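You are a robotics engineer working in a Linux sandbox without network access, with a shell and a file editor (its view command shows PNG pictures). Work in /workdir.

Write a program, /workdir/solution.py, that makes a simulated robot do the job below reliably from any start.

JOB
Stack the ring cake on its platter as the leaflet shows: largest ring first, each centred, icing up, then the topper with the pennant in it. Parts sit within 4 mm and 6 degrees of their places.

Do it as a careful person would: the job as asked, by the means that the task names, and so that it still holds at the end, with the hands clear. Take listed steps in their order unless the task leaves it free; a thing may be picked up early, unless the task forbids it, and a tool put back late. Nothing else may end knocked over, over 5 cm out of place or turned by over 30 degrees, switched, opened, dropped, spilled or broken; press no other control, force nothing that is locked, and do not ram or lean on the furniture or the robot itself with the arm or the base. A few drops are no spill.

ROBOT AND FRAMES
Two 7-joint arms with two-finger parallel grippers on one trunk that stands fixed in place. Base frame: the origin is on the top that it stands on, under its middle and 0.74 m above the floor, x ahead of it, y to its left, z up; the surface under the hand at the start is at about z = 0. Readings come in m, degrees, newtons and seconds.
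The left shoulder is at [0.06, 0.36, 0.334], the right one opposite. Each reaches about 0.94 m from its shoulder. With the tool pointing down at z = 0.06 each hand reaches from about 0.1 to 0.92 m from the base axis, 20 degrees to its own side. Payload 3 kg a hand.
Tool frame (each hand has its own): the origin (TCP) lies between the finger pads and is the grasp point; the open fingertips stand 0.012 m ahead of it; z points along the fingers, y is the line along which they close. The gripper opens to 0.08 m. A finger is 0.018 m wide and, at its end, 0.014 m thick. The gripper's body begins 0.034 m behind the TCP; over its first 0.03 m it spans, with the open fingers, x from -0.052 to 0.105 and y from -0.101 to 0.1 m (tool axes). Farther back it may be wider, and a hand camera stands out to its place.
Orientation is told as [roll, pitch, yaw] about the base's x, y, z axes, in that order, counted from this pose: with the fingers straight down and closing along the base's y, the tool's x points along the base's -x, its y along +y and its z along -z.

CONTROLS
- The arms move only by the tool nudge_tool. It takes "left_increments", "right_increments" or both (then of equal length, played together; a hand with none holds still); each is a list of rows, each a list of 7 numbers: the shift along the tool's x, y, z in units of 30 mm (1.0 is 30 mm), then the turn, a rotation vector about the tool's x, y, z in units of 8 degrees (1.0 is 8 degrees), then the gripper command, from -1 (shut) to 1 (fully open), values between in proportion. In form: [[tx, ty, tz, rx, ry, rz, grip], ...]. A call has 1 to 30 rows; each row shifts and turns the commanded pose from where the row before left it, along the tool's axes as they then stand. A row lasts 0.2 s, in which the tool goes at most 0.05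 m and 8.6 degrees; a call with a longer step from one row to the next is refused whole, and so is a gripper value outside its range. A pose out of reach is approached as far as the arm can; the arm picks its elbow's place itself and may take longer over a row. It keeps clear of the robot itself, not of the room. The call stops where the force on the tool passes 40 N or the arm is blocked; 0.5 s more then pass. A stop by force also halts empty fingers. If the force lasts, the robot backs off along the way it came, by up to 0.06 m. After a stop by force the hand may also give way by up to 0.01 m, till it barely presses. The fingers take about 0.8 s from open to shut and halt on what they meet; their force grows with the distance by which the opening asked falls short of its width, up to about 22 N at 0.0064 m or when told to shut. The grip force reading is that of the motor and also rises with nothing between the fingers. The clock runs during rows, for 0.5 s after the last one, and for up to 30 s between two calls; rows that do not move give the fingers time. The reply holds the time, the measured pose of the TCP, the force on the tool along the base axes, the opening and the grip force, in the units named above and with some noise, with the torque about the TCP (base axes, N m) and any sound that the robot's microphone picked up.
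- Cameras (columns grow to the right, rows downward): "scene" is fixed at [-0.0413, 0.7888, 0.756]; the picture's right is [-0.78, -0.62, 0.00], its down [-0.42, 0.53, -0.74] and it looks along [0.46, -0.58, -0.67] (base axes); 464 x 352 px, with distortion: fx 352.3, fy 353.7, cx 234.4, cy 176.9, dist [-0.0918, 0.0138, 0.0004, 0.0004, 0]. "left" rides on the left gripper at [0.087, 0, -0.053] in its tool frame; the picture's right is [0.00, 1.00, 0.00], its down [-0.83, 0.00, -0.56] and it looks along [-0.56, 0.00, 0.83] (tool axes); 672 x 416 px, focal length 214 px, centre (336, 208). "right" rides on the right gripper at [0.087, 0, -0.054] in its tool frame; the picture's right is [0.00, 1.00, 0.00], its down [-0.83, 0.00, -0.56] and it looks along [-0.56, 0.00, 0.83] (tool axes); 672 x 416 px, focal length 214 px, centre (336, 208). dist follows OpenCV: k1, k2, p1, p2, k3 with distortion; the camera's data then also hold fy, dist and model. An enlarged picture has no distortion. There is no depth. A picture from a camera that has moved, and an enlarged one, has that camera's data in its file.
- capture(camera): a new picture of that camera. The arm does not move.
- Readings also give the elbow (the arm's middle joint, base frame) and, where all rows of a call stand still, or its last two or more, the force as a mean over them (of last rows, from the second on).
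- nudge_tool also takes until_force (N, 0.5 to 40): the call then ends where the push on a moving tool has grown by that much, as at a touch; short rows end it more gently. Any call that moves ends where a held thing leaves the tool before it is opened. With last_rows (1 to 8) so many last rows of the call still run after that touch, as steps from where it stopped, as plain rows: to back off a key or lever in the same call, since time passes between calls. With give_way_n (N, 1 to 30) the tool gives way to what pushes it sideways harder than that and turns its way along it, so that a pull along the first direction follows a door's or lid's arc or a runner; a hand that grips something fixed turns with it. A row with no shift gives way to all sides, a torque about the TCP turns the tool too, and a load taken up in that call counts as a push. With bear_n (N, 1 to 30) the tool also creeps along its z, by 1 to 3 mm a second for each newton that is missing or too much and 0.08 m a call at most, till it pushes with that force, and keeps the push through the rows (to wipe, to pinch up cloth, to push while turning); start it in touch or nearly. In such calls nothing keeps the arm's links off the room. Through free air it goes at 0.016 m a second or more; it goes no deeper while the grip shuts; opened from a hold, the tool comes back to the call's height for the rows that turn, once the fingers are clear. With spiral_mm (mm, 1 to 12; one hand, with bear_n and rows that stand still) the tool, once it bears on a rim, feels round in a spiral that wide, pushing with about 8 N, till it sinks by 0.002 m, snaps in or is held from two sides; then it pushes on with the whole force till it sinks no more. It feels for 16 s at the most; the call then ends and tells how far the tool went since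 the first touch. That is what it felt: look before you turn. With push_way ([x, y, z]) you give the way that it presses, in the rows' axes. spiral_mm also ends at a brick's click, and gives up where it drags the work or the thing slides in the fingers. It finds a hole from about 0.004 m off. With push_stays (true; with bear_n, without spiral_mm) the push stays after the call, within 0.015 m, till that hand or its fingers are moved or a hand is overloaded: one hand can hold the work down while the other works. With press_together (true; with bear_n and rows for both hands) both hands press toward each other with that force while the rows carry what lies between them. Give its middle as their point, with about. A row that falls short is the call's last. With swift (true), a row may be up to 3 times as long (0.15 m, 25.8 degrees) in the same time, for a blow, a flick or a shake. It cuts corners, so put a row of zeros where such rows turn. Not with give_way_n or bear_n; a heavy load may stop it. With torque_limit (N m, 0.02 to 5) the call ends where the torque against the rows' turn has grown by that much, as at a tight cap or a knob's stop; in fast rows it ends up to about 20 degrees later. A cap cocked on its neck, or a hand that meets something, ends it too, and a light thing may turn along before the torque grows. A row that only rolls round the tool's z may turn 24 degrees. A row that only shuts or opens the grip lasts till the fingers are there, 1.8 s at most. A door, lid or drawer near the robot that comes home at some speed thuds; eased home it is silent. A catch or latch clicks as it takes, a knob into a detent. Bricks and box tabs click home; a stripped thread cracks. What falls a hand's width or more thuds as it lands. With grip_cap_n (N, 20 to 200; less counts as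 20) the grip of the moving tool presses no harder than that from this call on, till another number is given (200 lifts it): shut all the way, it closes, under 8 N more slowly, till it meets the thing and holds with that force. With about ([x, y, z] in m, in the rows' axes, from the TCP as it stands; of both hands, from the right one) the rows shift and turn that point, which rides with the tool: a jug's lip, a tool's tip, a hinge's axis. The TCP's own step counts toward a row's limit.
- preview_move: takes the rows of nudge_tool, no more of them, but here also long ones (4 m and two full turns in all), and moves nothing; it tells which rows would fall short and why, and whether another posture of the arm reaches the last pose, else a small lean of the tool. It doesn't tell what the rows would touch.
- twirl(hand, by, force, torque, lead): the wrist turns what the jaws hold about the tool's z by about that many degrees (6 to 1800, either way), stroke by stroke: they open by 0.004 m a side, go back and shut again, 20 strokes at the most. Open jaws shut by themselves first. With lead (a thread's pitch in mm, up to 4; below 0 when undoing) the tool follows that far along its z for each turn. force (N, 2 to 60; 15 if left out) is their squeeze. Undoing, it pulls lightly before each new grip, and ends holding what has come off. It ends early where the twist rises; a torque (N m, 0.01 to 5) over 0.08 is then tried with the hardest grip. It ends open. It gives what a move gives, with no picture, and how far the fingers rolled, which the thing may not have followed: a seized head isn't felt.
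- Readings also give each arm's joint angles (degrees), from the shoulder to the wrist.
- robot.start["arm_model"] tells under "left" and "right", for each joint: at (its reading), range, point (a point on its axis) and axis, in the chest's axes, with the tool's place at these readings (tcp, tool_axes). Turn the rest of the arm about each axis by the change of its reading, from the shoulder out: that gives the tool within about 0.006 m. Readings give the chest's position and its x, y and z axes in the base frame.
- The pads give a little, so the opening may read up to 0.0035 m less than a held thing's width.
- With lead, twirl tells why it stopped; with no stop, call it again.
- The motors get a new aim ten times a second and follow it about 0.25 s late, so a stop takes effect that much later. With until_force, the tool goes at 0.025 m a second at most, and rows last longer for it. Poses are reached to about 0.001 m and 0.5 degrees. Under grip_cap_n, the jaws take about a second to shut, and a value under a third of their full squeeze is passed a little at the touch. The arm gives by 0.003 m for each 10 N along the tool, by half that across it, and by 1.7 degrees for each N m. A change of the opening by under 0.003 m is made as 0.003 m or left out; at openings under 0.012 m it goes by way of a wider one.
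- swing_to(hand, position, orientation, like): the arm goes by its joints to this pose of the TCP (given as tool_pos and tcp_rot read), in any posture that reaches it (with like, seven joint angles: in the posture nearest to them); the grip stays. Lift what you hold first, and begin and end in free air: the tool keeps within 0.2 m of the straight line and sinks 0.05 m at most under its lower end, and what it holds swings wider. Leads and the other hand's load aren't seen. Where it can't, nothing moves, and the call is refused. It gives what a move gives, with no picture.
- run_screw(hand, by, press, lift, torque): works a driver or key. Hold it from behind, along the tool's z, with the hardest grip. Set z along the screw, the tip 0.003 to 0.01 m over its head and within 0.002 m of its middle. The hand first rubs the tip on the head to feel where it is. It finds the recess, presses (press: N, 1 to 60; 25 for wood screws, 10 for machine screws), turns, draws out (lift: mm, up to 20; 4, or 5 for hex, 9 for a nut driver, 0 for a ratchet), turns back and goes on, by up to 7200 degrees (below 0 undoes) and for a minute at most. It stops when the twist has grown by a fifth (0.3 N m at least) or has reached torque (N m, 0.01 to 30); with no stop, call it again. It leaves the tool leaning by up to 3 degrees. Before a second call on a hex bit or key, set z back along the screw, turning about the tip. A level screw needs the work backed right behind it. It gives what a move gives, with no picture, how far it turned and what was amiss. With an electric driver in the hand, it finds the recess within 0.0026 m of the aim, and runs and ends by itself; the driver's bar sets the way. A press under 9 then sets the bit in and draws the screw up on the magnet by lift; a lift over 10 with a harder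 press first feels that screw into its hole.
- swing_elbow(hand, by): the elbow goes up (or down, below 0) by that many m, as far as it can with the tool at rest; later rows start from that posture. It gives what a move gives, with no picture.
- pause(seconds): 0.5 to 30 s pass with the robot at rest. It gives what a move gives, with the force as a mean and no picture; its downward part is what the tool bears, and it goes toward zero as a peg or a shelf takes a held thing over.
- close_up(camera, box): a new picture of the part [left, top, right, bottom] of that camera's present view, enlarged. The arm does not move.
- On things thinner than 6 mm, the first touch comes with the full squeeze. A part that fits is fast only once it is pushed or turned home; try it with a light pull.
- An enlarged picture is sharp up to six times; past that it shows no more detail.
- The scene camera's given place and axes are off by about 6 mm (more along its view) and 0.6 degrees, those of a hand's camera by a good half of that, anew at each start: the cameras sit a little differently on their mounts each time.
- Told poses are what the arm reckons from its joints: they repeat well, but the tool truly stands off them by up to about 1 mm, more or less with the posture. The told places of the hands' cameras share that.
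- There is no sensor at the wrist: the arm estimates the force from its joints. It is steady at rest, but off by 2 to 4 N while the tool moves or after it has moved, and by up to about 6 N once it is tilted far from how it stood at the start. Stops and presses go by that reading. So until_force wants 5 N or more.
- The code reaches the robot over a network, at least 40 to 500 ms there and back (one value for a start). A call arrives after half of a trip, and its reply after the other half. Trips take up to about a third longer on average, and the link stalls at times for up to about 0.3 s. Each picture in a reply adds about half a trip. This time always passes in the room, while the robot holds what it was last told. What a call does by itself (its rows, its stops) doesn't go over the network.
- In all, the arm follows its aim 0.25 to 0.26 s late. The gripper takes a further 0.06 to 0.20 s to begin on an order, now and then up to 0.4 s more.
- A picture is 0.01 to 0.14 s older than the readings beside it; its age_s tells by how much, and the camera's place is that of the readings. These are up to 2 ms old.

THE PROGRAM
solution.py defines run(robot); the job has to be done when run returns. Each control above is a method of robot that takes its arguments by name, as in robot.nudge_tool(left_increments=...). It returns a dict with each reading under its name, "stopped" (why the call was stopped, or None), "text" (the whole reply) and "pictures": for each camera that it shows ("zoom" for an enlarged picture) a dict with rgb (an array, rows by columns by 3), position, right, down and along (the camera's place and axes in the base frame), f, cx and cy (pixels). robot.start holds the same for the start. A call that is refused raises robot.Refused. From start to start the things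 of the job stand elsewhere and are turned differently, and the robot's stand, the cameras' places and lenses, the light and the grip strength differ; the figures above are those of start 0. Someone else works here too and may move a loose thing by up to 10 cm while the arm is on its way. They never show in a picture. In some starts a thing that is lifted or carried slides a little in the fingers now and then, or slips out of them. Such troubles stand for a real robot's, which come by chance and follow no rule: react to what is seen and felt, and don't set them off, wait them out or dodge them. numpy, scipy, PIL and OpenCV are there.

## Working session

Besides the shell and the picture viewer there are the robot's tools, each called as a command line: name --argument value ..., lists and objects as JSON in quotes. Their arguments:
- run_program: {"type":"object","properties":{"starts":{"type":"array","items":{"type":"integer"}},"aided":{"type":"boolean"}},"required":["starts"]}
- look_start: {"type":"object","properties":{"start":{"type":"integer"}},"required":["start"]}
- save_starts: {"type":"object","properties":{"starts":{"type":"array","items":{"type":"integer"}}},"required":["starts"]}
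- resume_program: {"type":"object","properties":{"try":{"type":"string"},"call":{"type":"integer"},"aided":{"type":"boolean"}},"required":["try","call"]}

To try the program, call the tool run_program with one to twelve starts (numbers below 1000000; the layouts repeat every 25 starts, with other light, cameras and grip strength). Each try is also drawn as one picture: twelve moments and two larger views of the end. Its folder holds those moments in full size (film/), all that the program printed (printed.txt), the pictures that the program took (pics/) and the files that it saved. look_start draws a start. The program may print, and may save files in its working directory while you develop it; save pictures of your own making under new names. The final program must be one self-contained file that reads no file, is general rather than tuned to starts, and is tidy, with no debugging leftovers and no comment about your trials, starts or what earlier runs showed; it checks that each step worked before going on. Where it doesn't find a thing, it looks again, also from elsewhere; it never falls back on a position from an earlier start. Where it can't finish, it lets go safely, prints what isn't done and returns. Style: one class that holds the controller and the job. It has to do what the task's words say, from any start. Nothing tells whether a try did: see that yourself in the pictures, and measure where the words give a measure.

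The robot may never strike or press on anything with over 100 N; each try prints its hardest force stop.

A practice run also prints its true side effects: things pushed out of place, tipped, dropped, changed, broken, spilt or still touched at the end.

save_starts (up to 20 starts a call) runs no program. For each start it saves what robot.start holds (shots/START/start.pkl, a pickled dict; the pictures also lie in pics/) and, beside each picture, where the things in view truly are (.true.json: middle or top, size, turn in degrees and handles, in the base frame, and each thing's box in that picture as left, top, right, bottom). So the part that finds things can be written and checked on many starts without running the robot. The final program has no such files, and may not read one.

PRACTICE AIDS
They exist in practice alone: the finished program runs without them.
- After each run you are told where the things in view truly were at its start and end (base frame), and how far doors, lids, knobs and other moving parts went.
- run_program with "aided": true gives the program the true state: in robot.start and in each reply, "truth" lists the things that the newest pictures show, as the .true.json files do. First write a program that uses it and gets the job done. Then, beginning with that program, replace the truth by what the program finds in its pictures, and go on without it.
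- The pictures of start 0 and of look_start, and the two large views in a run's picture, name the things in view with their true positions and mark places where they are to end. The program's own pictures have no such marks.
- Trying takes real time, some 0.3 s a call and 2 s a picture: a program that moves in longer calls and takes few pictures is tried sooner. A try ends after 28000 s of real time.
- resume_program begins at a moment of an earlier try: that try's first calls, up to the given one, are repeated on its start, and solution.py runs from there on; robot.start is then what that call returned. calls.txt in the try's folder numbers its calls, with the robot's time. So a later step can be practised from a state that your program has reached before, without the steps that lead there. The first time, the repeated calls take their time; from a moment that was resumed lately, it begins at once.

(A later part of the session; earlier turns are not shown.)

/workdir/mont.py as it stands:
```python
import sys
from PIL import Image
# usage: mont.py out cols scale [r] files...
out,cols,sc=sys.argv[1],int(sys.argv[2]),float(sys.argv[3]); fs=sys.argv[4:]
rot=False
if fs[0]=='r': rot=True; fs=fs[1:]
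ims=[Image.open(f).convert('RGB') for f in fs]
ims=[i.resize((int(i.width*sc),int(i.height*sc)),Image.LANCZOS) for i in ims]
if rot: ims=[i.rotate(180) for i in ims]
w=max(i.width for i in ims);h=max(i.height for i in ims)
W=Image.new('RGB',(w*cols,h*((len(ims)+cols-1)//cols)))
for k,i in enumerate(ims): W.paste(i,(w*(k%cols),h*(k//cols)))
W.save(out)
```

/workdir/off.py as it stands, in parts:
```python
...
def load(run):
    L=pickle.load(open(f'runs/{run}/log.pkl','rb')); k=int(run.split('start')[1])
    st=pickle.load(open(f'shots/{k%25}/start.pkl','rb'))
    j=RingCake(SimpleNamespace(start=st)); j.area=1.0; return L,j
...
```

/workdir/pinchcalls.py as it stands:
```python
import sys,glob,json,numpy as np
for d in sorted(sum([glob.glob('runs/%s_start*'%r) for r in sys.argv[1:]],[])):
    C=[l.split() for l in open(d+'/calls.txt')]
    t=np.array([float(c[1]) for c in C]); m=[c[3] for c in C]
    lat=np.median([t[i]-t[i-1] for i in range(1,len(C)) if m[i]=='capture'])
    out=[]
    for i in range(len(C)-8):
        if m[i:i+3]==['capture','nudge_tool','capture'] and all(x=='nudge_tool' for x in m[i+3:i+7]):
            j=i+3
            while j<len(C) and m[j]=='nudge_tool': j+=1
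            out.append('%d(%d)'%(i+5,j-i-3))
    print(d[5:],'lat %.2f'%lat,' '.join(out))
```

run_program --starts '[306,307,308,309,310,311,312,313,314,315,316,317]'

```text
start 306: the program ran to its end; ended at 606 s after 437 calls; force stops 0; side effects: none; picture: runs/087_start306/film.png
truly, at the start (base frame, m): almond cake ring middle [0.44, -0.205, 0.012], turned -90.0 degrees; almond cake ring middle [0.445, -0.025, 0.012], turned -90.0 degrees; almond cake ring middle [0.45, 0.495, 0.012], turned -90.0 degrees; almond cake ring middle [0.285, 0.055, 0.012], turned -90.0 degrees; almond cake ring middle [0.31, 0.435, 0.012], turned -90.0 degrees; almond cake ring middle [0.295, -0.09, 0.012], turned -90.0 degrees; almond cake ring middle [0.29, -0.225, 0.012], turned -90.0 degrees; almond cake ring middle [0.47, 0.12, 0.012], turned -90.0 degrees; almond cake ring middle [0.465, 0.36, 0.012], turned -90.0 degrees; almond cake ring middle [0.33, 0.548, 0.012], turned -90.0 degrees; almond cake ring middle [0.44, -0.205, 0.012], turned -90.0 degrees; striped cake topper middle [0.485, 0.275, 0.029], turned -90.0 degrees; cake pennant middle [0.485, 0.19, 0.046], turned -90.0 degrees; ring cake leaflet middle [0.635, 0.153, 0.133], turned -90.0 degrees; cake platter middle [0.3, 0.25, 0.015], turned -90.0 degrees; pastry board middle [0.36, 0.145, 0.013], turned -90.0 degrees
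truly, at the end (base frame, m): almond cake ring middle [0.3, 0.251, 0.032], turned 10.0 degrees; almond cake ring middle [0.301, 0.25, 0.045], turned -65.0 degrees; almond cake ring middle [0.3, 0.25, 0.058], turned -140.0 degrees; almond cake ring middle [0.3, 0.25, 0.071], turned -95.0 degrees; almond cake ring middle [0.3, 0.249, 0.084], turned -140.0 degrees; almond cake ring middle [0.3, 0.25, 0.097], turned -65.0 degrees; almond cake ring middle [0.3, 0.251, 0.11], turned -80.0 degrees; almond cake ring middle [0.301, 0.25, 0.123], turned -66.0 degrees; almond cake ring middle [0.3, 0.25, 0.136], turned -112.0 degrees; almond cake ring middle [0.3, 0.25, 0.149], turned -158.0 degrees; almond cake ring middle [0.299, 0.249, 0.162], turned -83.0 degrees; striped cake topper middle [0.3, 0.25, 0.178], turned -89.0 degrees; cake pennant middle [0.301, 0.229, 0.215], turned -88.0 degrees
The cake is stacked, with topper and pennant.

start 307: the program ran to its end; ended at 784 s after 461 calls; force stops 0; side effects: none; picture: runs/087_start307/film.png
truly, at the start (base frame, m): almond cake ring middle [0.44, -0.205, 0.012], turned -90.0 degrees; almond cake ring middle [0.445, -0.025, 0.012], turned -90.0 degrees; almond cake ring middle [0.511, 0.494, 0.012], turned -79.0 degrees; almond cake ring middle [0.285, 0.055, 0.012], turned -90.0 degrees; almond cake ring middle [0.31, 0.435, 0.012], turned -90.0 degrees; almond cake ring middle [0.295, -0.09, 0.012], turned -90.0 degrees; almond cake ring middle [0.271, -0.213, 0.012], turned -117.0 degrees; almond cake ring middle [0.47, 0.12, 0.012], turned -90.0 degrees; almond cake ring middle [0.46, 0.348, 0.012], turned -172.0 degrees; almond cake ring middle [0.338, 0.576, 0.012], turned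 -93.0 degrees; almond cake ring middle [0.44, -0.205, 0.012], turned -90.0 degrees; striped cake topper middle [0.485, 0.275, 0.029], turned -90.0 degrees; cake pennant middle [0.485, 0.19, 0.046], turned -90.0 degrees; ring cake leaflet middle [0.63, 0.145, 0.133], turned -90.0 degrees; cake platter middle [0.3, 0.25, 0.015], turned -90.0 degrees; pastry board middle [0.36, 0.145, 0.013], turned -90.0 degrees
truly, at the end (base frame, m): almond cake ring middle [0.299, 0.249, 0.032], turned 10.0 degrees; almond cake ring middle [0.298, 0.249, 0.045], turned -65.0 degrees; almond cake ring middle [0.3, 0.25, 0.058], turned -110.0 degrees; almond cake ring middle [0.299, 0.25, 0.071], turned -95.0 degrees; almond cake ring middle [0.3, 0.25, 0.084], turned -140.0 degrees; almond cake ring middle [0.299, 0.25, 0.097], turned -65.0 degrees; almond cake ring middle [0.299, 0.25, 0.11], turned -110.0 degrees; almond cake ring middle [0.299, 0.25, 0.123], turned -66.0 degrees; almond cake ring middle [0.299, 0.25, 0.136], turned -169.0 degrees; almond cake ring middle [0.299, 0.25, 0.149], turned -160.0 degrees; almond cake ring middle [0.299, 0.25, 0.162], turned -84.0 degrees; striped cake topper middle [0.3, 0.251, 0.178], turned -88.0 degrees; cake pennant middle [0.3, 0.231, 0.216], turned -89.0 degrees
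The cake is stacked, with topper and pennant.

start 308: the program ran to its end; ended at 751 s after 462 calls; force stops 0; side effects: none; picture: runs/087_start308/film.png
truly, at the start (base frame, m): almond cake ring middle [0.44, -0.205, 0.012], turned -90.0 degrees; almond cake ring middle [0.445, -0.025, 0.012], turned -90.0 degrees; almond cake ring middle [0.458, 0.482, 0.012], turned 89.0 degrees; almond cake ring middle [0.285, 0.055, 0.012], turned -90.0 degrees; almond cake ring middle [0.31, 0.435, 0.012], turned -90.0 degrees; almond cake ring middle [0.295, -0.09, 0.012], turned -90.0 degrees; almond cake ring middle [0.281, -0.21, 0.012], turned 179.0 degrees; almond cake ring middle [0.47, 0.12, 0.012], turned -90.0 degrees; almond cake ring middle [0.465, 0.36, 0.012], turned -90.0 degrees; almond cake ring middle [0.33, 0.548, 0.012], turned -90.0 degrees; almond cake ring middle [0.44, -0.205, 0.012], turned -90.0 degrees; striped cake topper middle [0.485, 0.275, 0.029], turned -90.0 degrees; cake pennant middle [0.485, 0.19, 0.046], turned -90.0 degrees; ring cake leaflet middle [0.63, 0.145, 0.133], turned -90.0 degrees; cake platter middle [0.3, 0.25, 0.015], turned -90.0 degrees; pastry board middle [0.36, 0.145, 0.013], turned -90.0 degrees
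truly, at the end (base frame, m): almond cake ring middle [0.3, 0.25, 0.032], turned 10.0 degrees; almond cake ring middle [0.301, 0.25, 0.045], turned -66.0 degrees; almond cake ring middle [0.299, 0.251, 0.058], turned 39.0 degrees; almond cake ring middle [0.3, 0.25, 0.071], turned -96.0 degrees; almond cake ring middle [0.3, 0.25, 0.084], turned -141.0 degrees; almond cake ring middle [0.3, 0.25, 0.097], turned -66.0 degrees; almond cake ring middle [0.3, 0.25, 0.11], turned -170.0 degrees; almond cake ring middle [0.301, 0.251, 0.123], turned -66.0 degrees; almond cake ring middle [0.3, 0.25, 0.136], turned -112.0 degrees; almond cake ring middle [0.3, 0.25, 0.149], turned -159.0 degrees; almond cake ring middle [0.3, 0.25, 0.162], turned -52.0 degrees; striped cake topper middle [0.3, 0.25, 0.178], turned -89.0 degrees; cake pennant middle [0.3, 0.23, 0.215], turned -90.0 degrees
The cake is stacked, with topper and pennant.

start 309: the program ran to its end; ended at 656 s after 454 calls; force stops 0; side effects: none; picture: runs/087_start309/film.png
truly, at the start (base frame, m): almond cake ring middle [0.44, -0.255, 0.012], turned -90.0 degrees; almond cake ring middle [0.445, -0.075, 0.012], turned -90.0 degrees; almond cake ring middle [0.51, 0.436, 0.012], turned 178.0 degrees; almond cake ring middle [0.285, 0.005, 0.012], turned -90.0 degrees; almond cake ring middle [0.31, 0.385, 0.012], turned -90.0 degrees; almond cake ring middle [0.295, -0.14, 0.012], turned -90.0 degrees; almond cake ring middle [0.29, -0.275, 0.012], turned -90.0 degrees; almond cake ring middle [0.47, 0.07, 0.012], turned -90.0 degrees; almond cake ring middle [0.465, 0.31, 0.012], turned -90.0 degrees; almond cake ring middle [0.33, 0.498, 0.012], turned -90.0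 degrees; almond cake ring middle [0.44, -0.255, 0.012], turned -90.0 degrees; striped cake topper middle [0.485, 0.225, 0.029], turned -90.0 degrees; cake pennant middle [0.485, 0.14, 0.046], turned -90.0 degrees; ring cake leaflet middle [0.63, 0.095, 0.133], turned -90.0 degrees; pastry board middle [0.36, 0.095, 0.013], turned -90.0 degrees; cake platter middle [0.3, 0.2, 0.015], turned -90.0 degrees
truly, at the end (base frame, m): almond cake ring middle [0.299, 0.201, 0.032], turned -30.0 degrees; almond cake ring middle [0.299, 0.201, 0.045], turned -45.0 degrees; almond cake ring middle [0.3, 0.2, 0.058], turned 149.0 degrees; almond cake ring middle [0.299, 0.2, 0.071], turned -76.0 degrees; almond cake ring middle [0.3, 0.2, 0.084], turned -121.0 degrees; almond cake ring middle [0.299, 0.2, 0.097], turned -75.0 degrees; almond cake ring middle [0.299, 0.201, 0.11], turned -60.0 degrees; almond cake ring middle [0.299, 0.201, 0.123], turned -75.0 degrees; almond cake ring middle [0.299, 0.2, 0.136], turned -120.0 degrees; almond cake ring middle [0.3, 0.2, 0.149], turned -136.0 degrees; almond cake ring middle [0.298, 0.201, 0.162], turned -32.0 degrees; striped cake topper middle [0.298, 0.202, 0.178], turned -88.0 degrees; cake pennant middle [0.298, 0.182, 0.216], turned -89.0 degrees
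The cake is stacked, with topper and pennant.

start 310: the program ran to its end; ended at 606 s after 438 calls; force stops 0; side effects: none; picture: runs/087_start310/film.png
truly, at the start (base frame, m): almond cake ring middle [0.44, -0.205, 0.012], turned -90.0 degrees; almond cake ring middle [0.445, -0.025, 0.012], turned -90.0 degrees; almond cake ring middle [0.45, 0.495, 0.012], turned -90.0 degrees; almond cake ring middle [0.285, 0.055, 0.012], turned -90.0 degrees; almond cake ring middle [0.31, 0.435, 0.012], turned -90.0 degrees; almond cake ring middle [0.295, -0.09, 0.012], turned -90.0 degrees; almond cake ring middle [0.281, -0.207, 0.012], turned -75.0 degrees; almond cake ring middle [0.47, 0.12, 0.012], turned -90.0 degrees; almond cake ring middle [0.465, 0.36, 0.012], turned -90.0 degrees; almond cake ring middle [0.33, 0.548, 0.012], turned -90.0 degrees; almond cake ring middle [0.44, -0.205, 0.012], turned -90.0 degrees; striped cake topper middle [0.485, 0.275, 0.029], turned -90.0 degrees; cake pennant middle [0.485, 0.19, 0.046], turned -90.0 degrees; ring cake leaflet middle [0.63, 0.145, 0.133], turned -90.0 degrees; pastry board middle [0.36, 0.145, 0.013], turned -90.0 degrees; yellow t-shirt middle [0.356, -0.375, 0.045], its own corners (two of the hem, then the upper outer ends) [[0.354, -0.438, 0.007], [0.351, -0.386, 0.006], [0.452, -0.319, 0.006], [0.273, -0.424, 0.006]], the middle of its top edge [0.38, -0.322, 0.021], 16% lying open
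truly, at the end (base frame, m): almond cake ring middle [0.3, 0.25, 0.032], turned 10.0 degrees; almond cake ring middle [0.299, 0.25, 0.045], turned -65.0 degrees; almond cake ring middle [0.3, 0.25, 0.058], turned -140.0 degrees; almond cake ring middle [0.299, 0.25, 0.071], turned -95.0 degrees; almond cake ring middle [0.3, 0.25, 0.084], turned -140.0 degrees; almond cake ring middle [0.3, 0.25, 0.097], turned -66.0 degrees; almond cake ring middle [0.299, 0.251, 0.11], turned -50.0 degrees; almond cake ring middle [0.3, 0.25, 0.123], turned -66.0 degrees; almond cake ring middle [0.3, 0.25, 0.136], turned -111.0 degrees; almond cake ring middle [0.301, 0.25, 0.149], turned -157.0 degrees; almond cake ring middle [0.3, 0.25, 0.162], turned -83.0 degrees; striped cake topper middle [0.3, 0.25, 0.178], turned -89.0 degrees; cake pennant middle [0.302, 0.23, 0.215], turned -86.0 degrees
The cake is stacked, with topper and pennant.

start 311: the program ran to its end; ended at 607 s after 438 calls; force stops 0; side effects: none; picture: runs/087_start311/film.png
truly, at the start (base frame, m): almond cake ring middle [0.44, -0.255, 0.012], turned -90.0 degrees; almond cake ring middle [0.445, -0.075, 0.012], turned -90.0 degrees; almond cake ring middle [0.45, 0.445, 0.012], turned -90.0 degrees; almond cake ring middle [0.285, 0.005, 0.012], turned -90.0 degrees; almond cake ring middle [0.31, 0.385, 0.012], turned -90.0 degrees; almond cake ring middle [0.295, -0.14, 0.012], turned -90.0 degrees; almond cake ring middle [0.29, -0.275, 0.012], turned -90.0 degrees; almond cake ring middle [0.47, 0.07, 0.012], turned -90.0 degrees; almond cake ring middle [0.465, 0.31, 0.012], turned -90.0 degrees; almond cake ring middle [0.33, 0.498, 0.012], turned -90.0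 degrees; almond cake ring middle [0.44, -0.255, 0.012], turned -90.0 degrees; striped cake topper middle [0.485, 0.225, 0.029], turned -90.0 degrees; cake pennant middle [0.485, 0.14, 0.046], turned -90.0 degrees; ring cake leaflet middle [0.63, 0.095, 0.133], turned -90.0 degrees; cake platter middle [0.3, 0.2, 0.015], turned -90.0 degrees; pastry board middle [0.36, 0.095, 0.013], turned -90.0 degrees
truly, at the end (base frame, m): almond cake ring middle [0.299, 0.199, 0.032], turned -30.0 degrees; almond cake ring middle [0.3, 0.199, 0.045], turned -45.0 degrees; almond cake ring middle [0.3, 0.201, 0.058], turned -150.0 degrees; almond cake ring middle [0.299, 0.199, 0.071], turned -75.0 degrees; almond cake ring middle [0.3, 0.2, 0.084], turned -120.0 degrees; almond cake ring middle [0.3, 0.2, 0.097], turned -75.0 degrees; almond cake ring middle [0.3, 0.2, 0.11], turned -59.0 degrees; almond cake ring middle [0.3, 0.2, 0.123], turned -75.0 degrees; almond cake ring middle [0.3, 0.2, 0.136], turned -120.0 degrees; almond cake ring middle [0.3, 0.2, 0.149], turned -136.0 degrees; almond cake ring middle [0.299, 0.201, 0.162], turned -35.0 degrees; striped cake topper middle [0.3, 0.201, 0.178], turned -89.0 degrees; cake pennant middle [0.301, 0.181, 0.215], turned -87.0 degrees
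The cake is stacked, with topper and pennant.

start 312: the program ran to its end; ended at 592 s after 438 calls; force stops 0; side effects: none; picture: runs/087_start312/film.png
truly, at the start (base frame, m): almond cake ring middle [0.44, -0.205, 0.012], turned -90.0 degrees; almond cake ring middle [0.445, -0.025, 0.012], turned -90.0 degrees; almond cake ring middle [0.45, 0.495, 0.012], turned -90.0 degrees; almond cake ring middle [0.285, 0.055, 0.012], turned -90.0 degrees; almond cake ring middle [0.31, 0.435, 0.012], turned -90.0 degrees; almond cake ring middle [0.295, -0.09, 0.012], turned -90.0 degrees; almond cake ring middle [0.29, -0.225, 0.012], turned -90.0 degrees; almond cake ring middle [0.47, 0.12, 0.012], turned -90.0 degrees; almond cake ring middle [0.465, 0.36, 0.012], turned -90.0 degrees; almond cake ring middle [0.311, 0.574, 0.012], turned 35.0 degrees; almond cake ring middle [0.44, -0.205, 0.012], turned -90.0 degrees; striped cake topper middle [0.485, 0.275, 0.029], turned -90.0 degrees; cake pennant middle [0.485, 0.19, 0.046], turned -90.0 degrees; ring cake leaflet middle [0.63, 0.145, 0.133], turned -90.0 degrees; cake platter middle [0.3, 0.25, 0.015], turned -90.0 degrees; pastry board middle [0.36, 0.145, 0.013], turned -90.0 degrees
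truly, at the end (base frame, m): almond cake ring middle [0.3, 0.251, 0.032], turned 10.0 degrees; almond cake ring middle [0.3, 0.25, 0.045], turned -65.0 degrees; almond cake ring middle [0.3, 0.25, 0.058], turned -140.0 degrees; almond cake ring middle [0.3, 0.25, 0.071], turned -95.0 degrees; almond cake ring middle [0.3, 0.25, 0.084], turned -140.0 degrees; almond cake ring middle [0.3, 0.25, 0.097], turned -65.0 degrees; almond cake ring middle [0.299, 0.25, 0.11], turned -79.0 degrees; almond cake ring middle [0.3, 0.251, 0.123], turned -64.0 degrees; almond cake ring middle [0.301, 0.25, 0.136], turned -109.0 degrees; almond cake ring middle [0.3, 0.25, 0.149], turned -34.0 degrees; almond cake ring middle [0.3, 0.25, 0.162], turned -79.0 degrees; striped cake topper middle [0.3, 0.251, 0.178], turned -88.0 degrees; cake pennant middle [0.301, 0.23, 0.215], turned -88.0 degrees
The cake is stacked, with topper and pennant.

start 313: the program ran to its end; ended at 756 s after 447 calls; force stops 0; side effects: none; picture: runs/087_start313/film.png
truly, at the start (base frame, m): almond cake ring middle [0.44, -0.205, 0.012], turned -90.0 degrees; almond cake ring middle [0.445, -0.025, 0.012], turned -90.0 degrees; almond cake ring middle [0.45, 0.495, 0.012], turned -90.0 degrees; almond cake ring middle [0.285, 0.055, 0.012], turned -90.0 degrees; almond cake ring middle [0.31, 0.435, 0.012], turned -90.0 degrees; almond cake ring middle [0.295, -0.09, 0.012], turned -90.0 degrees; almond cake ring middle [0.29, -0.225, 0.012], turned -90.0 degrees; almond cake ring middle [0.47, 0.12, 0.012], turned -90.0 degrees; almond cake ring middle [0.465, 0.36, 0.012], turned -90.0 degrees; almond cake ring middle [0.324, 0.582, 0.012], turned -152.0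 degrees; almond cake ring middle [0.44, -0.205, 0.012], turned -90.0 degrees; striped cake topper middle [0.485, 0.275, 0.029], turned -90.0 degrees; cake pennant middle [0.485, 0.19, 0.046], turned -90.0 degrees; ring cake leaflet middle [0.63, 0.145, 0.133], turned -90.0 degrees; cake platter middle [0.3, 0.25, 0.015], turned -90.0 degrees; pastry board middle [0.36, 0.145, 0.013], turned -90.0 degrees
truly, at the end (base frame, m): almond cake ring middle [0.3, 0.25, 0.032], turned 10.0 degrees; almond cake ring middle [0.3, 0.25, 0.045], turned -65.0 degrees; almond cake ring middle [0.3, 0.251, 0.058], turned -140.0 degrees; almond cake ring middle [0.3, 0.25, 0.071], turned -95.0 degrees; almond cake ring middle [0.3, 0.25, 0.084], turned -140.0 degrees; almond cake ring middle [0.301, 0.25, 0.097], turned -65.0 degrees; almond cake ring middle [0.3, 0.251, 0.11], turned -80.0 degrees; almond cake ring middle [0.3, 0.251, 0.123], turned -65.0 degrees; almond cake ring middle [0.3, 0.249, 0.136], turned -110.0 degrees; almond cake ring middle [0.299, 0.25, 0.149], turned 144.0 degrees; almond cake ring middle [0.3, 0.25, 0.162], turned -51.0 degrees; striped cake topper middle [0.299, 0.25, 0.178], turned -89.0 degrees; cake pennant middle [0.299, 0.231, 0.216], turned -90.0 degrees
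The cake is stacked, with topper and pennant.

start 314: the program ran to its end; ended at 653 s after 454 calls; force stops 0; side effects: none; picture: runs/087_start314/film.png
truly, at the start (base frame, m): almond cake ring middle [0.44, -0.205, 0.012], turned -90.0 degrees; almond cake ring middle [0.445, -0.025, 0.012], turned -90.0 degrees; almond cake ring middle [0.483, 0.487, 0.012], turned -97.0 degrees; almond cake ring middle [0.285, 0.055, 0.012], turned -90.0 degrees; almond cake ring middle [0.31, 0.435, 0.012], turned -90.0 degrees; almond cake ring middle [0.295, -0.09, 0.012], turned -90.0 degrees; almond cake ring middle [0.29, -0.225, 0.012], turned -90.0 degrees; almond cake ring middle [0.47, 0.12, 0.012], turned -90.0 degrees; almond cake ring middle [0.465, 0.36, 0.012], turned -90.0 degrees; almond cake ring middle [0.33, 0.548, 0.012], turned -90.0 degrees; almond cake ring middle [0.44, -0.205, 0.012], turned -90.0 degrees; striped cake topper middle [0.485, 0.275, 0.029], turned -90.0 degrees; cake pennant middle [0.485, 0.19, 0.046], turned -90.0 degrees; ring cake leaflet middle [0.634, 0.15, 0.133], turned -90.0 degrees; pastry board middle [0.36, 0.145, 0.013], turned -90.0 degrees; cake platter middle [0.3, 0.25, 0.015], turned -90.0 degrees
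truly, at the end (base frame, m): almond cake ring middle [0.3, 0.249, 0.032], turned 10.0 degrees; almond cake ring middle [0.3, 0.249, 0.045], turned -65.0 degrees; almond cake ring middle [0.3, 0.25, 0.058], turned -140.0 degrees; almond cake ring middle [0.301, 0.25, 0.071], turned -94.0 degrees; almond cake ring middle [0.3, 0.249, 0.084], turned -139.0 degrees; almond cake ring middle [0.3, 0.25, 0.097], turned -63.0 degrees; almond cake ring middle [0.301, 0.249, 0.11], turned -78.0 degrees; almond cake ring middle [0.301, 0.249, 0.123], turned -63.0 degrees; almond cake ring middle [0.3, 0.25, 0.136], turned -108.0 degrees; almond cake ring middle [0.3, 0.25, 0.149], turned -153.0 degrees; almond cake ring middle [0.3, 0.249, 0.162], turned -76.0 degrees; striped cake topper middle [0.3, 0.249, 0.178], turned -89.0 degrees; cake pennant middle [0.301, 0.229, 0.215], turned -88.0 degrees
The cake is stacked, with topper and pennant.

start 315: the program ran to its end; ended at 618 s after 457 calls; force stops 0; side effects: none; picture: runs/087_start315/film.png
truly, at the start (base frame, m): almond cake ring middle [0.44, -0.255, 0.012], turned -90.0 degrees; almond cake ring middle [0.445, -0.075, 0.012], turned -90.0 degrees; almond cake ring middle [0.45, 0.445, 0.012], turned -90.0 degrees; almond cake ring middle [0.285, 0.005, 0.012], turned -90.0 degrees; almond cake ring middle [0.31, 0.385, 0.012], turned -90.0 degrees; almond cake ring middle [0.295, -0.14, 0.012], turned -90.0 degrees; almond cake ring middle [0.284, -0.264, 0.012], turned -111.0 degrees; almond cake ring middle [0.47, 0.07, 0.012], turned -90.0 degrees; almond cake ring middle [0.465, 0.31, 0.012], turned -90.0 degrees; almond cake ring middle [0.331, 0.525, 0.012],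 turned -61.0 degrees; almond cake ring middle [0.44, -0.255, 0.012], turned -90.0 degrees; striped cake topper middle [0.485, 0.225, 0.029], turned -90.0 degrees; cake pennant middle [0.485, 0.14, 0.046], turned -90.0 degrees; ring cake leaflet middle [0.63, 0.095, 0.133], turned -90.0 degrees; cake platter middle [0.3, 0.2, 0.015], turned -90.0 degrees; pastry board middle [0.36, 0.095, 0.013], turned -90.0 degrees
truly, at the end (base frame, m): almond cake ring middle [0.299, 0.198, 0.032], turned -30.0 degrees; almond cake ring middle [0.3, 0.198, 0.045], turned -45.0 degrees; almond cake ring middle [0.3, 0.2, 0.058], turned -150.0 degrees; almond cake ring middle [0.299, 0.199, 0.071], turned -75.0 degrees; almond cake ring middle [0.299, 0.2, 0.084], turned -120.0 degrees; almond cake ring middle [0.299, 0.199, 0.097], turned -75.0 degrees; almond cake ring middle [0.3, 0.2, 0.11], turned -90.0 degrees; almond cake ring middle [0.3, 0.2, 0.123], turned -75.0 degrees; almond cake ring middle [0.3, 0.2, 0.136], turned -120.0 degrees; almond cake ring middle [0.3, 0.2, 0.149], turned -137.0 degrees; almond cake ring middle [0.3, 0.2, 0.162], turned -32.0 degrees; striped cake topper middle [0.3, 0.201, 0.178], turned -88.0 degrees; cake pennant middle [0.301, 0.18, 0.215], turned -87.0 degrees
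The cake is stacked, with topper and pennant.

start 316: the program ran to its end; ended at 771 s after 459 calls; force stops 0; side effects: none; picture: runs/087_start316/film.png
truly, at the start (base frame, m): almond cake ring middle [0.44, -0.255, 0.012], turned -90.0 degrees; almond cake ring middle [0.445, -0.075, 0.012], turned -90.0 degrees; almond cake ring middle [0.45, 0.445, 0.012], turned -90.0 degrees; almond cake ring middle [0.285, 0.005, 0.012], turned -90.0 degrees; almond cake ring middle [0.31, 0.385, 0.012], turned -90.0 degrees; almond cake ring middle [0.295, -0.14, 0.012], turned -90.0 degrees; almond cake ring middle [0.29, -0.275, 0.012], turned -90.0 degrees; almond cake ring middle [0.47, 0.07, 0.012], turned -90.0 degrees; almond cake ring middle [0.449, 0.314, 0.012], turned -73.0 degrees; almond cake ring middle [0.33, 0.498, 0.012], turned -90.0 degrees; almond cake ring middle [0.44, -0.255, 0.012], turned -90.0 degrees; striped cake topper middle [0.485, 0.225, 0.029], turned -90.0 degrees; cake pennant middle [0.485, 0.14, 0.046], turned -90.0 degrees; ring cake leaflet middle [0.63, 0.095, 0.133], turned -90.0 degrees; cake platter middle [0.3, 0.2, 0.015], turned -90.0 degrees; pastry board middle [0.36, 0.095, 0.013], turned -90.0 degrees
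truly, at the end (base frame, m): almond cake ring middle [0.299, 0.201, 0.032], turned -30.0 degrees; almond cake ring middle [0.3, 0.2, 0.045], turned -45.0 degrees; almond cake ring middle [0.3, 0.2, 0.058], turned -120.0 degrees; almond cake ring middle [0.3, 0.201, 0.071], turned -75.0 degrees; almond cake ring middle [0.3, 0.2, 0.084], turned -120.0 degrees; almond cake ring middle [0.299, 0.2, 0.097], turned -74.0 degrees; almond cake ring middle [0.299, 0.2, 0.11], turned -59.0 degrees; almond cake ring middle [0.299, 0.201, 0.123], turned -75.0 degrees; almond cake ring middle [0.3, 0.201, 0.136], turned -87.0 degrees; almond cake ring middle [0.3, 0.2, 0.149], turned -132.0 degrees; almond cake ring middle [0.3, 0.201, 0.162], turned -55.0 degrees; striped cake topper middle [0.299, 0.201, 0.178], turned -81.0 degrees; cake pennant middle [0.301, 0.181, 0.215], turned -85.0 degrees
The cake is stacked, with topper and pennant.

start 317: the program ran to its end; ended at 596 s after 437 calls; force stops 0; side effects: none; picture: runs/087_start317/film.png
truly, at the start (base frame, m): almond cake ring middle [0.44, -0.255, 0.012], turned -90.0 degrees; almond cake ring middle [0.445, -0.075, 0.012], turned -90.0 degrees; almond cake ring middle [0.45, 0.445, 0.012], turned -90.0 degrees; almond cake ring middle [0.285, 0.005, 0.012], turned -90.0 degrees; almond cake ring middle [0.31, 0.385, 0.012], turned -90.0 degrees; almond cake ring middle [0.295, -0.14, 0.012], turned -90.0 degrees; almond cake ring middle [0.273, -0.285, 0.012], turned -170.0 degrees; almond cake ring middle [0.47, 0.07, 0.012], turned -90.0 degrees; almond cake ring middle [0.465, 0.31, 0.012], turned -90.0 degrees; almond cake ring middle [0.33, 0.498, 0.012], turned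 -90.0 degrees; almond cake ring middle [0.44, -0.255, 0.012], turned -90.0 degrees; striped cake topper middle [0.485, 0.225, 0.029], turned -90.0 degrees; cake pennant middle [0.485, 0.14, 0.046], turned -90.0 degrees; ring cake leaflet middle [0.63, 0.095, 0.133], turned -90.0 degrees; yellow t-shirt middle [0.356, -0.425, 0.045], its own corners (two of the hem, then the upper outer ends) [[0.354, -0.488, 0.007], [0.351, -0.436, 0.006], [0.452, -0.369, 0.006], [0.273, -0.474, 0.006]], the middle of its top edge [0.38, -0.372, 0.021], 16% lying open; cake platter middle [0.3, 0.2, 0.015], turned -90.0 degrees
truly, at the end (base frame, m): almond cake ring middle [0.299, 0.202, 0.032], turned -30.0 degrees; almond cake ring middle [0.3, 0.2, 0.045], turned -46.0 degrees; almond cake ring middle [0.3, 0.2, 0.058], turned -121.0 degrees; almond cake ring middle [0.299, 0.2, 0.071], turned -76.0 degrees; almond cake ring middle [0.299, 0.2, 0.084], turned -121.0 degrees; almond cake ring middle [0.3, 0.2, 0.097], turned -76.0 degrees; almond cake ring middle [0.3, 0.202, 0.11], turned -150.0 degrees; almond cake ring middle [0.3, 0.201, 0.123], turned -75.0 degrees; almond cake ring middle [0.299, 0.2, 0.136], turned -121.0 degrees; almond cake ring middle [0.3, 0.2, 0.149], turned -138.0 degrees; almond cake ring middle [0.299, 0.201, 0.162], turned -35.0 degrees; striped cake topper middle [0.3, 0.201, 0.178], turned -82.0 degrees; cake pennant middle [0.301, 0.181, 0.216], turned -87.0 degrees
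The cake is stacked, with topper and pennant.
```

```bash
cd /workdir; cmp solution.py job_v12.py && echo final=v12; python3 oval.py 087; python3 pinchcalls.py 087 | sed 's/ [0-9]*(4)//g'; python3 - <<'E'
import glob,json,numpy as np
def seq(d):
    out=[]
    for f in sorted(glob.glob(d+'/pics/*.json')):
        n=f.split('/')[-1][:-5]
        if n.startswith('000') or 'true' in n: continue
        j=json.load(open(f)); out.append((n,np.round(j['position'],3).tolist(),j))
    return out
for d in sorted(glob.glob('runs/087_start*')):
    q=seq(d); print(d[5:],len(q))
    for i,e in enumerate(q):
        if abs(e[1][2]-.36)<.002 and 'zoom' not in e[0] and 40<int(e[0][:3]) and i<len(q)-10:
            nxt=[x for x in q[i+1:i+9] if abs(x[1][2]-.205)<.003 and 'zoom' not in x[0]]
            print('   ',e[0],e[1][:2],'->',[x[1][:2] for x in nxt][:1],' before:',[(x[0],x[1][2]) for x in q[i-3:i]])
E
python3 mont.py vend.png 4 0.6 r $(for d in runs/087_start*; do ls $d/pics/*zoom.png | tail -1; done); grep -n "open(\|truth\|import \|start [0-9]" solution.py
```

```text
final=v12
087_start306 70: r18.7 0.1%(0.02) | 70: r18.6 0.0%(0.03) | 60: r13.7 0.0%(0.00) | 60: r13.7 0.1%(0.01) | 50: r8.9 0.0%(0.03)
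087_start307 70: r17.8 0.1%(0.02) | 70: r17.8 0.2%(0.02) | 60: r13.1 0.1%(0.02) | 60: r13.1 0.1%(0.02) | 50: r8.4 0.1%(0.02)
087_start308 70: r18.5 0.1%(0.03) | 70: r18.5 0.1%(0.03) | 60: r13.6 0.1%(0.02) | 60: r13.6 0.1%(0.02) | 60: r13.8 0.1%(0.02) | 50: r8.8 0.3%(0.02)
087_start309 70: r18.2 0.1%(0.01) | 70: r18.2 0.1%(0.01) | 60: r13.4 0.1%(0.01) | 60: r13.4 0.1%(0.01) | 50: r8.4 0.2%(0.02)
087_start310 70: r17.9 0.1%(0.01) | 70: r18.0 0.0%(0.01) | 60: r13.2 0.2%(0.02) | 60: r13.2 0.1%(0.02) | 50: r8.6 0.2%(0.02)
087_start311 70: r17.7 0.1%(0.02) | 70: r17.7 0.1%(0.02) | 60: r13.0 0.2%(0.02) | 60: r13.0 0.1%(0.02) | 50: r8.5 0.1%(0.01)
087_start312 70: r19.2 0.1%(0.03) | 70: r19.3 0.1%(0.02) | 60: r14.2 0.1%(0.01) | 60: r14.2 0.2%(0.02) | 50: r8.8 0.2%(0.02)
087_start313 70: r18.1 0.1%(0.02) | 70: r18.1 0.1%(0.02) | 60: r13.3 0.1%(0.02) | 60: r13.3 0.2%(0.02) | 50: r8.6 0.1%(0.02)
087_start314 70: r18.3 0.2%(0.03) | 70: r18.3 0.1%(0.03) | 60: r13.4 0.1%(0.02) | 60: r13.4 0.2%(0.02) | 50: r8.7 0.2%(0.02)
087_start315 70: r18.0 0.0%(0.01) | 70: r18.0 0.1%(0.02) | 60: r13.2 0.1%(0.01) | 60: r13.2 0.1%(0.01) | 50: r8.6 0.3%(0.02)
087_start316 70: r18.8 0.1%(0.02) | 70: r18.8 0.0%(0.03) | 60: r13.8 0.1%(0.02) | 60: r13.8 0.1%(0.02) | 50: r8.9 0.2%(0.02)
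087_start317 70: r18.1 0.1%(0.03) | 70: r18.1 0.0%(0.02) | 60: r13.4 0.2%(0.02) | 60: r13.4 0.2%(0.02) | 50: r8.6 0.4%(0.02)
087_start306 lat 0.10 37(5) 69(5) 136(5) 298(7) 332(8) 369(7)
087_start307 lat 0.40 39(5) 89(5) 317(7) 351(14) 394(6)
087_start308 lat 0.40 37(5) 69(5) 297(9) 333(9) 391(7)
087_start309 lat 0.20 39(5) 89(5) 317(6) 350(8) 387(6)
087_start310 lat 0.20 38(5) 70(5) 137(5) 299(8) 334(8) 371(6)
087_start311 lat 0.10 37(5) 296(8) 331(6) 366(7)
087_start312 lat 0.10 37(5) 69(5) 297(7) 331(7) 367(7)
087_start313 lat 0.40 37(5) 51(5) 83(5) 311(7) 345(6) 380(6)
087_start314 lat 0.20 39(5) 71(5) 317(6) 350(7) 386(7)
087_start315 lat 0.10 38(5) 70(5) 318(8) 353(7) 389(7)
087_start316 lat 0.40 39(5) 223(5) 319(9) 355(7) 391(7)
087_start317 lat 0.10 39(5) 71(5) 299(7) 333(7) 369(7)
087_start306 127
087_start307 133
    088_right [0.444, -0.026] -> [[0.451, -0.084]]  before: [('078_right', 0.205), ('079_zoom', 0.205), ('084_right', 0.147)]
087_start308 136
    418_right [0.441, -0.204] -> [[0.454, -0.138]]  before: [('406_zoom', 0.206), ('412_right', 0.163), ('414_right', 0.118)]
087_start309 133
    088_right [0.435, -0.088] -> [[0.417, -0.118]]  before: [('078_right', 0.206), ('079_zoom', 0.206), ('084_right', 0.147)]
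087_start310 127
087_start311 128
087_start312 129
087_start313 130
    055_right [0.44, -0.205] -> []  before: [('037_right', 0.214), ('043_right', 0.147), ('045_right', 0.102)]
087_start314 133
    272_right [0.291, -0.225] -> [[0.345, -0.215]]  before: [('262_right', 0.205), ('263_zoom', 0.205), ('268_right', 0.174)]
087_start315 134
    340_left [0.466, 0.31] -> [[0.437, 0.375]]  before: [('327_zoom', 0.205), ('334_left', 0.172), ('336_left', 0.128)]
087_start316 134
    168_right [0.282, 0.005] -> [[0.33, -0.027]]  before: [('154_zoom', 0.205), ('162_right', 0.148), ('164_right', 0.102)]
087_start317 127
7:from itertools import product
8:from types import SimpleNamespace
10:import cv2
11:import numpy as np
12:from scipy.spatial.transform import Rotation
```

View /workdir/vend.png

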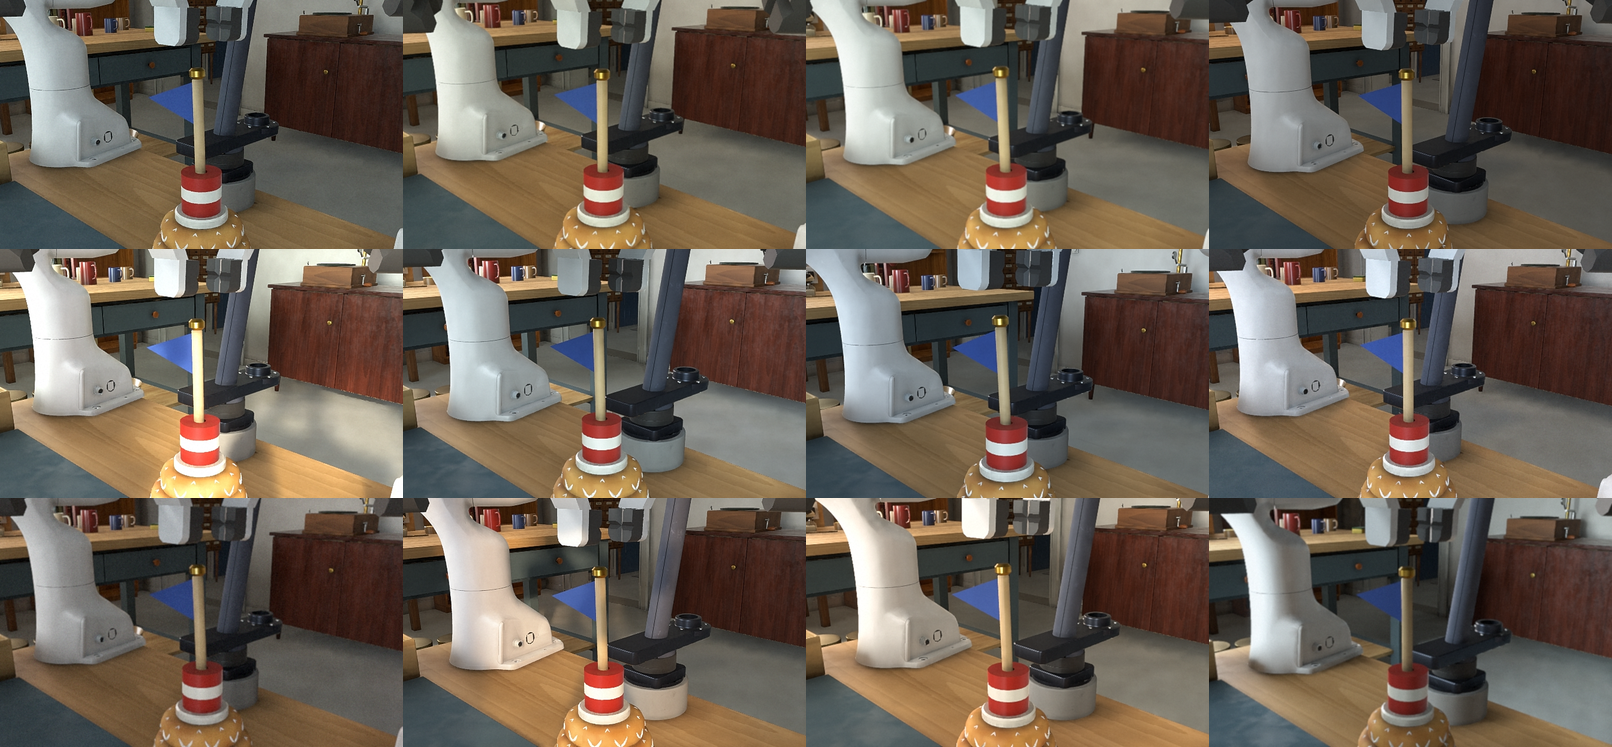

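```bash
cd /workdir; sed -n '32,56p' runs/087_start313/calls.txt; cmp solution.py job_v12.py && echo ok
```

```text
32 73.6 s nudge_tool
33 74.0 s capture
34 75.8 s nudge_tool
35 76.2 s capture
36 77.5 s nudge_tool
37 79.8 s nudge_tool
38 81.1 s nudge_tool
39 82.8 s nudge_tool
40 85.0 s nudge_tool
41 86.8 s swing_to
42 88.1 s nudge_tool
43 88.5 s capture
44 90.8 s nudge_tool
45 92.5 s swing_to
46 94.7 s nudge_tool
47 95.1 s capture
48 96.8 s nudge_tool
49 97.2 s capture
50 98.6 s nudge_tool
51 101.3 s nudge_tool
52 103.0 s nudge_tool
53 104.4 s nudge_tool
54 106.1 s nudge_tool
55 106.5 s capture
56 111.5 s nudge_tool
ok
```

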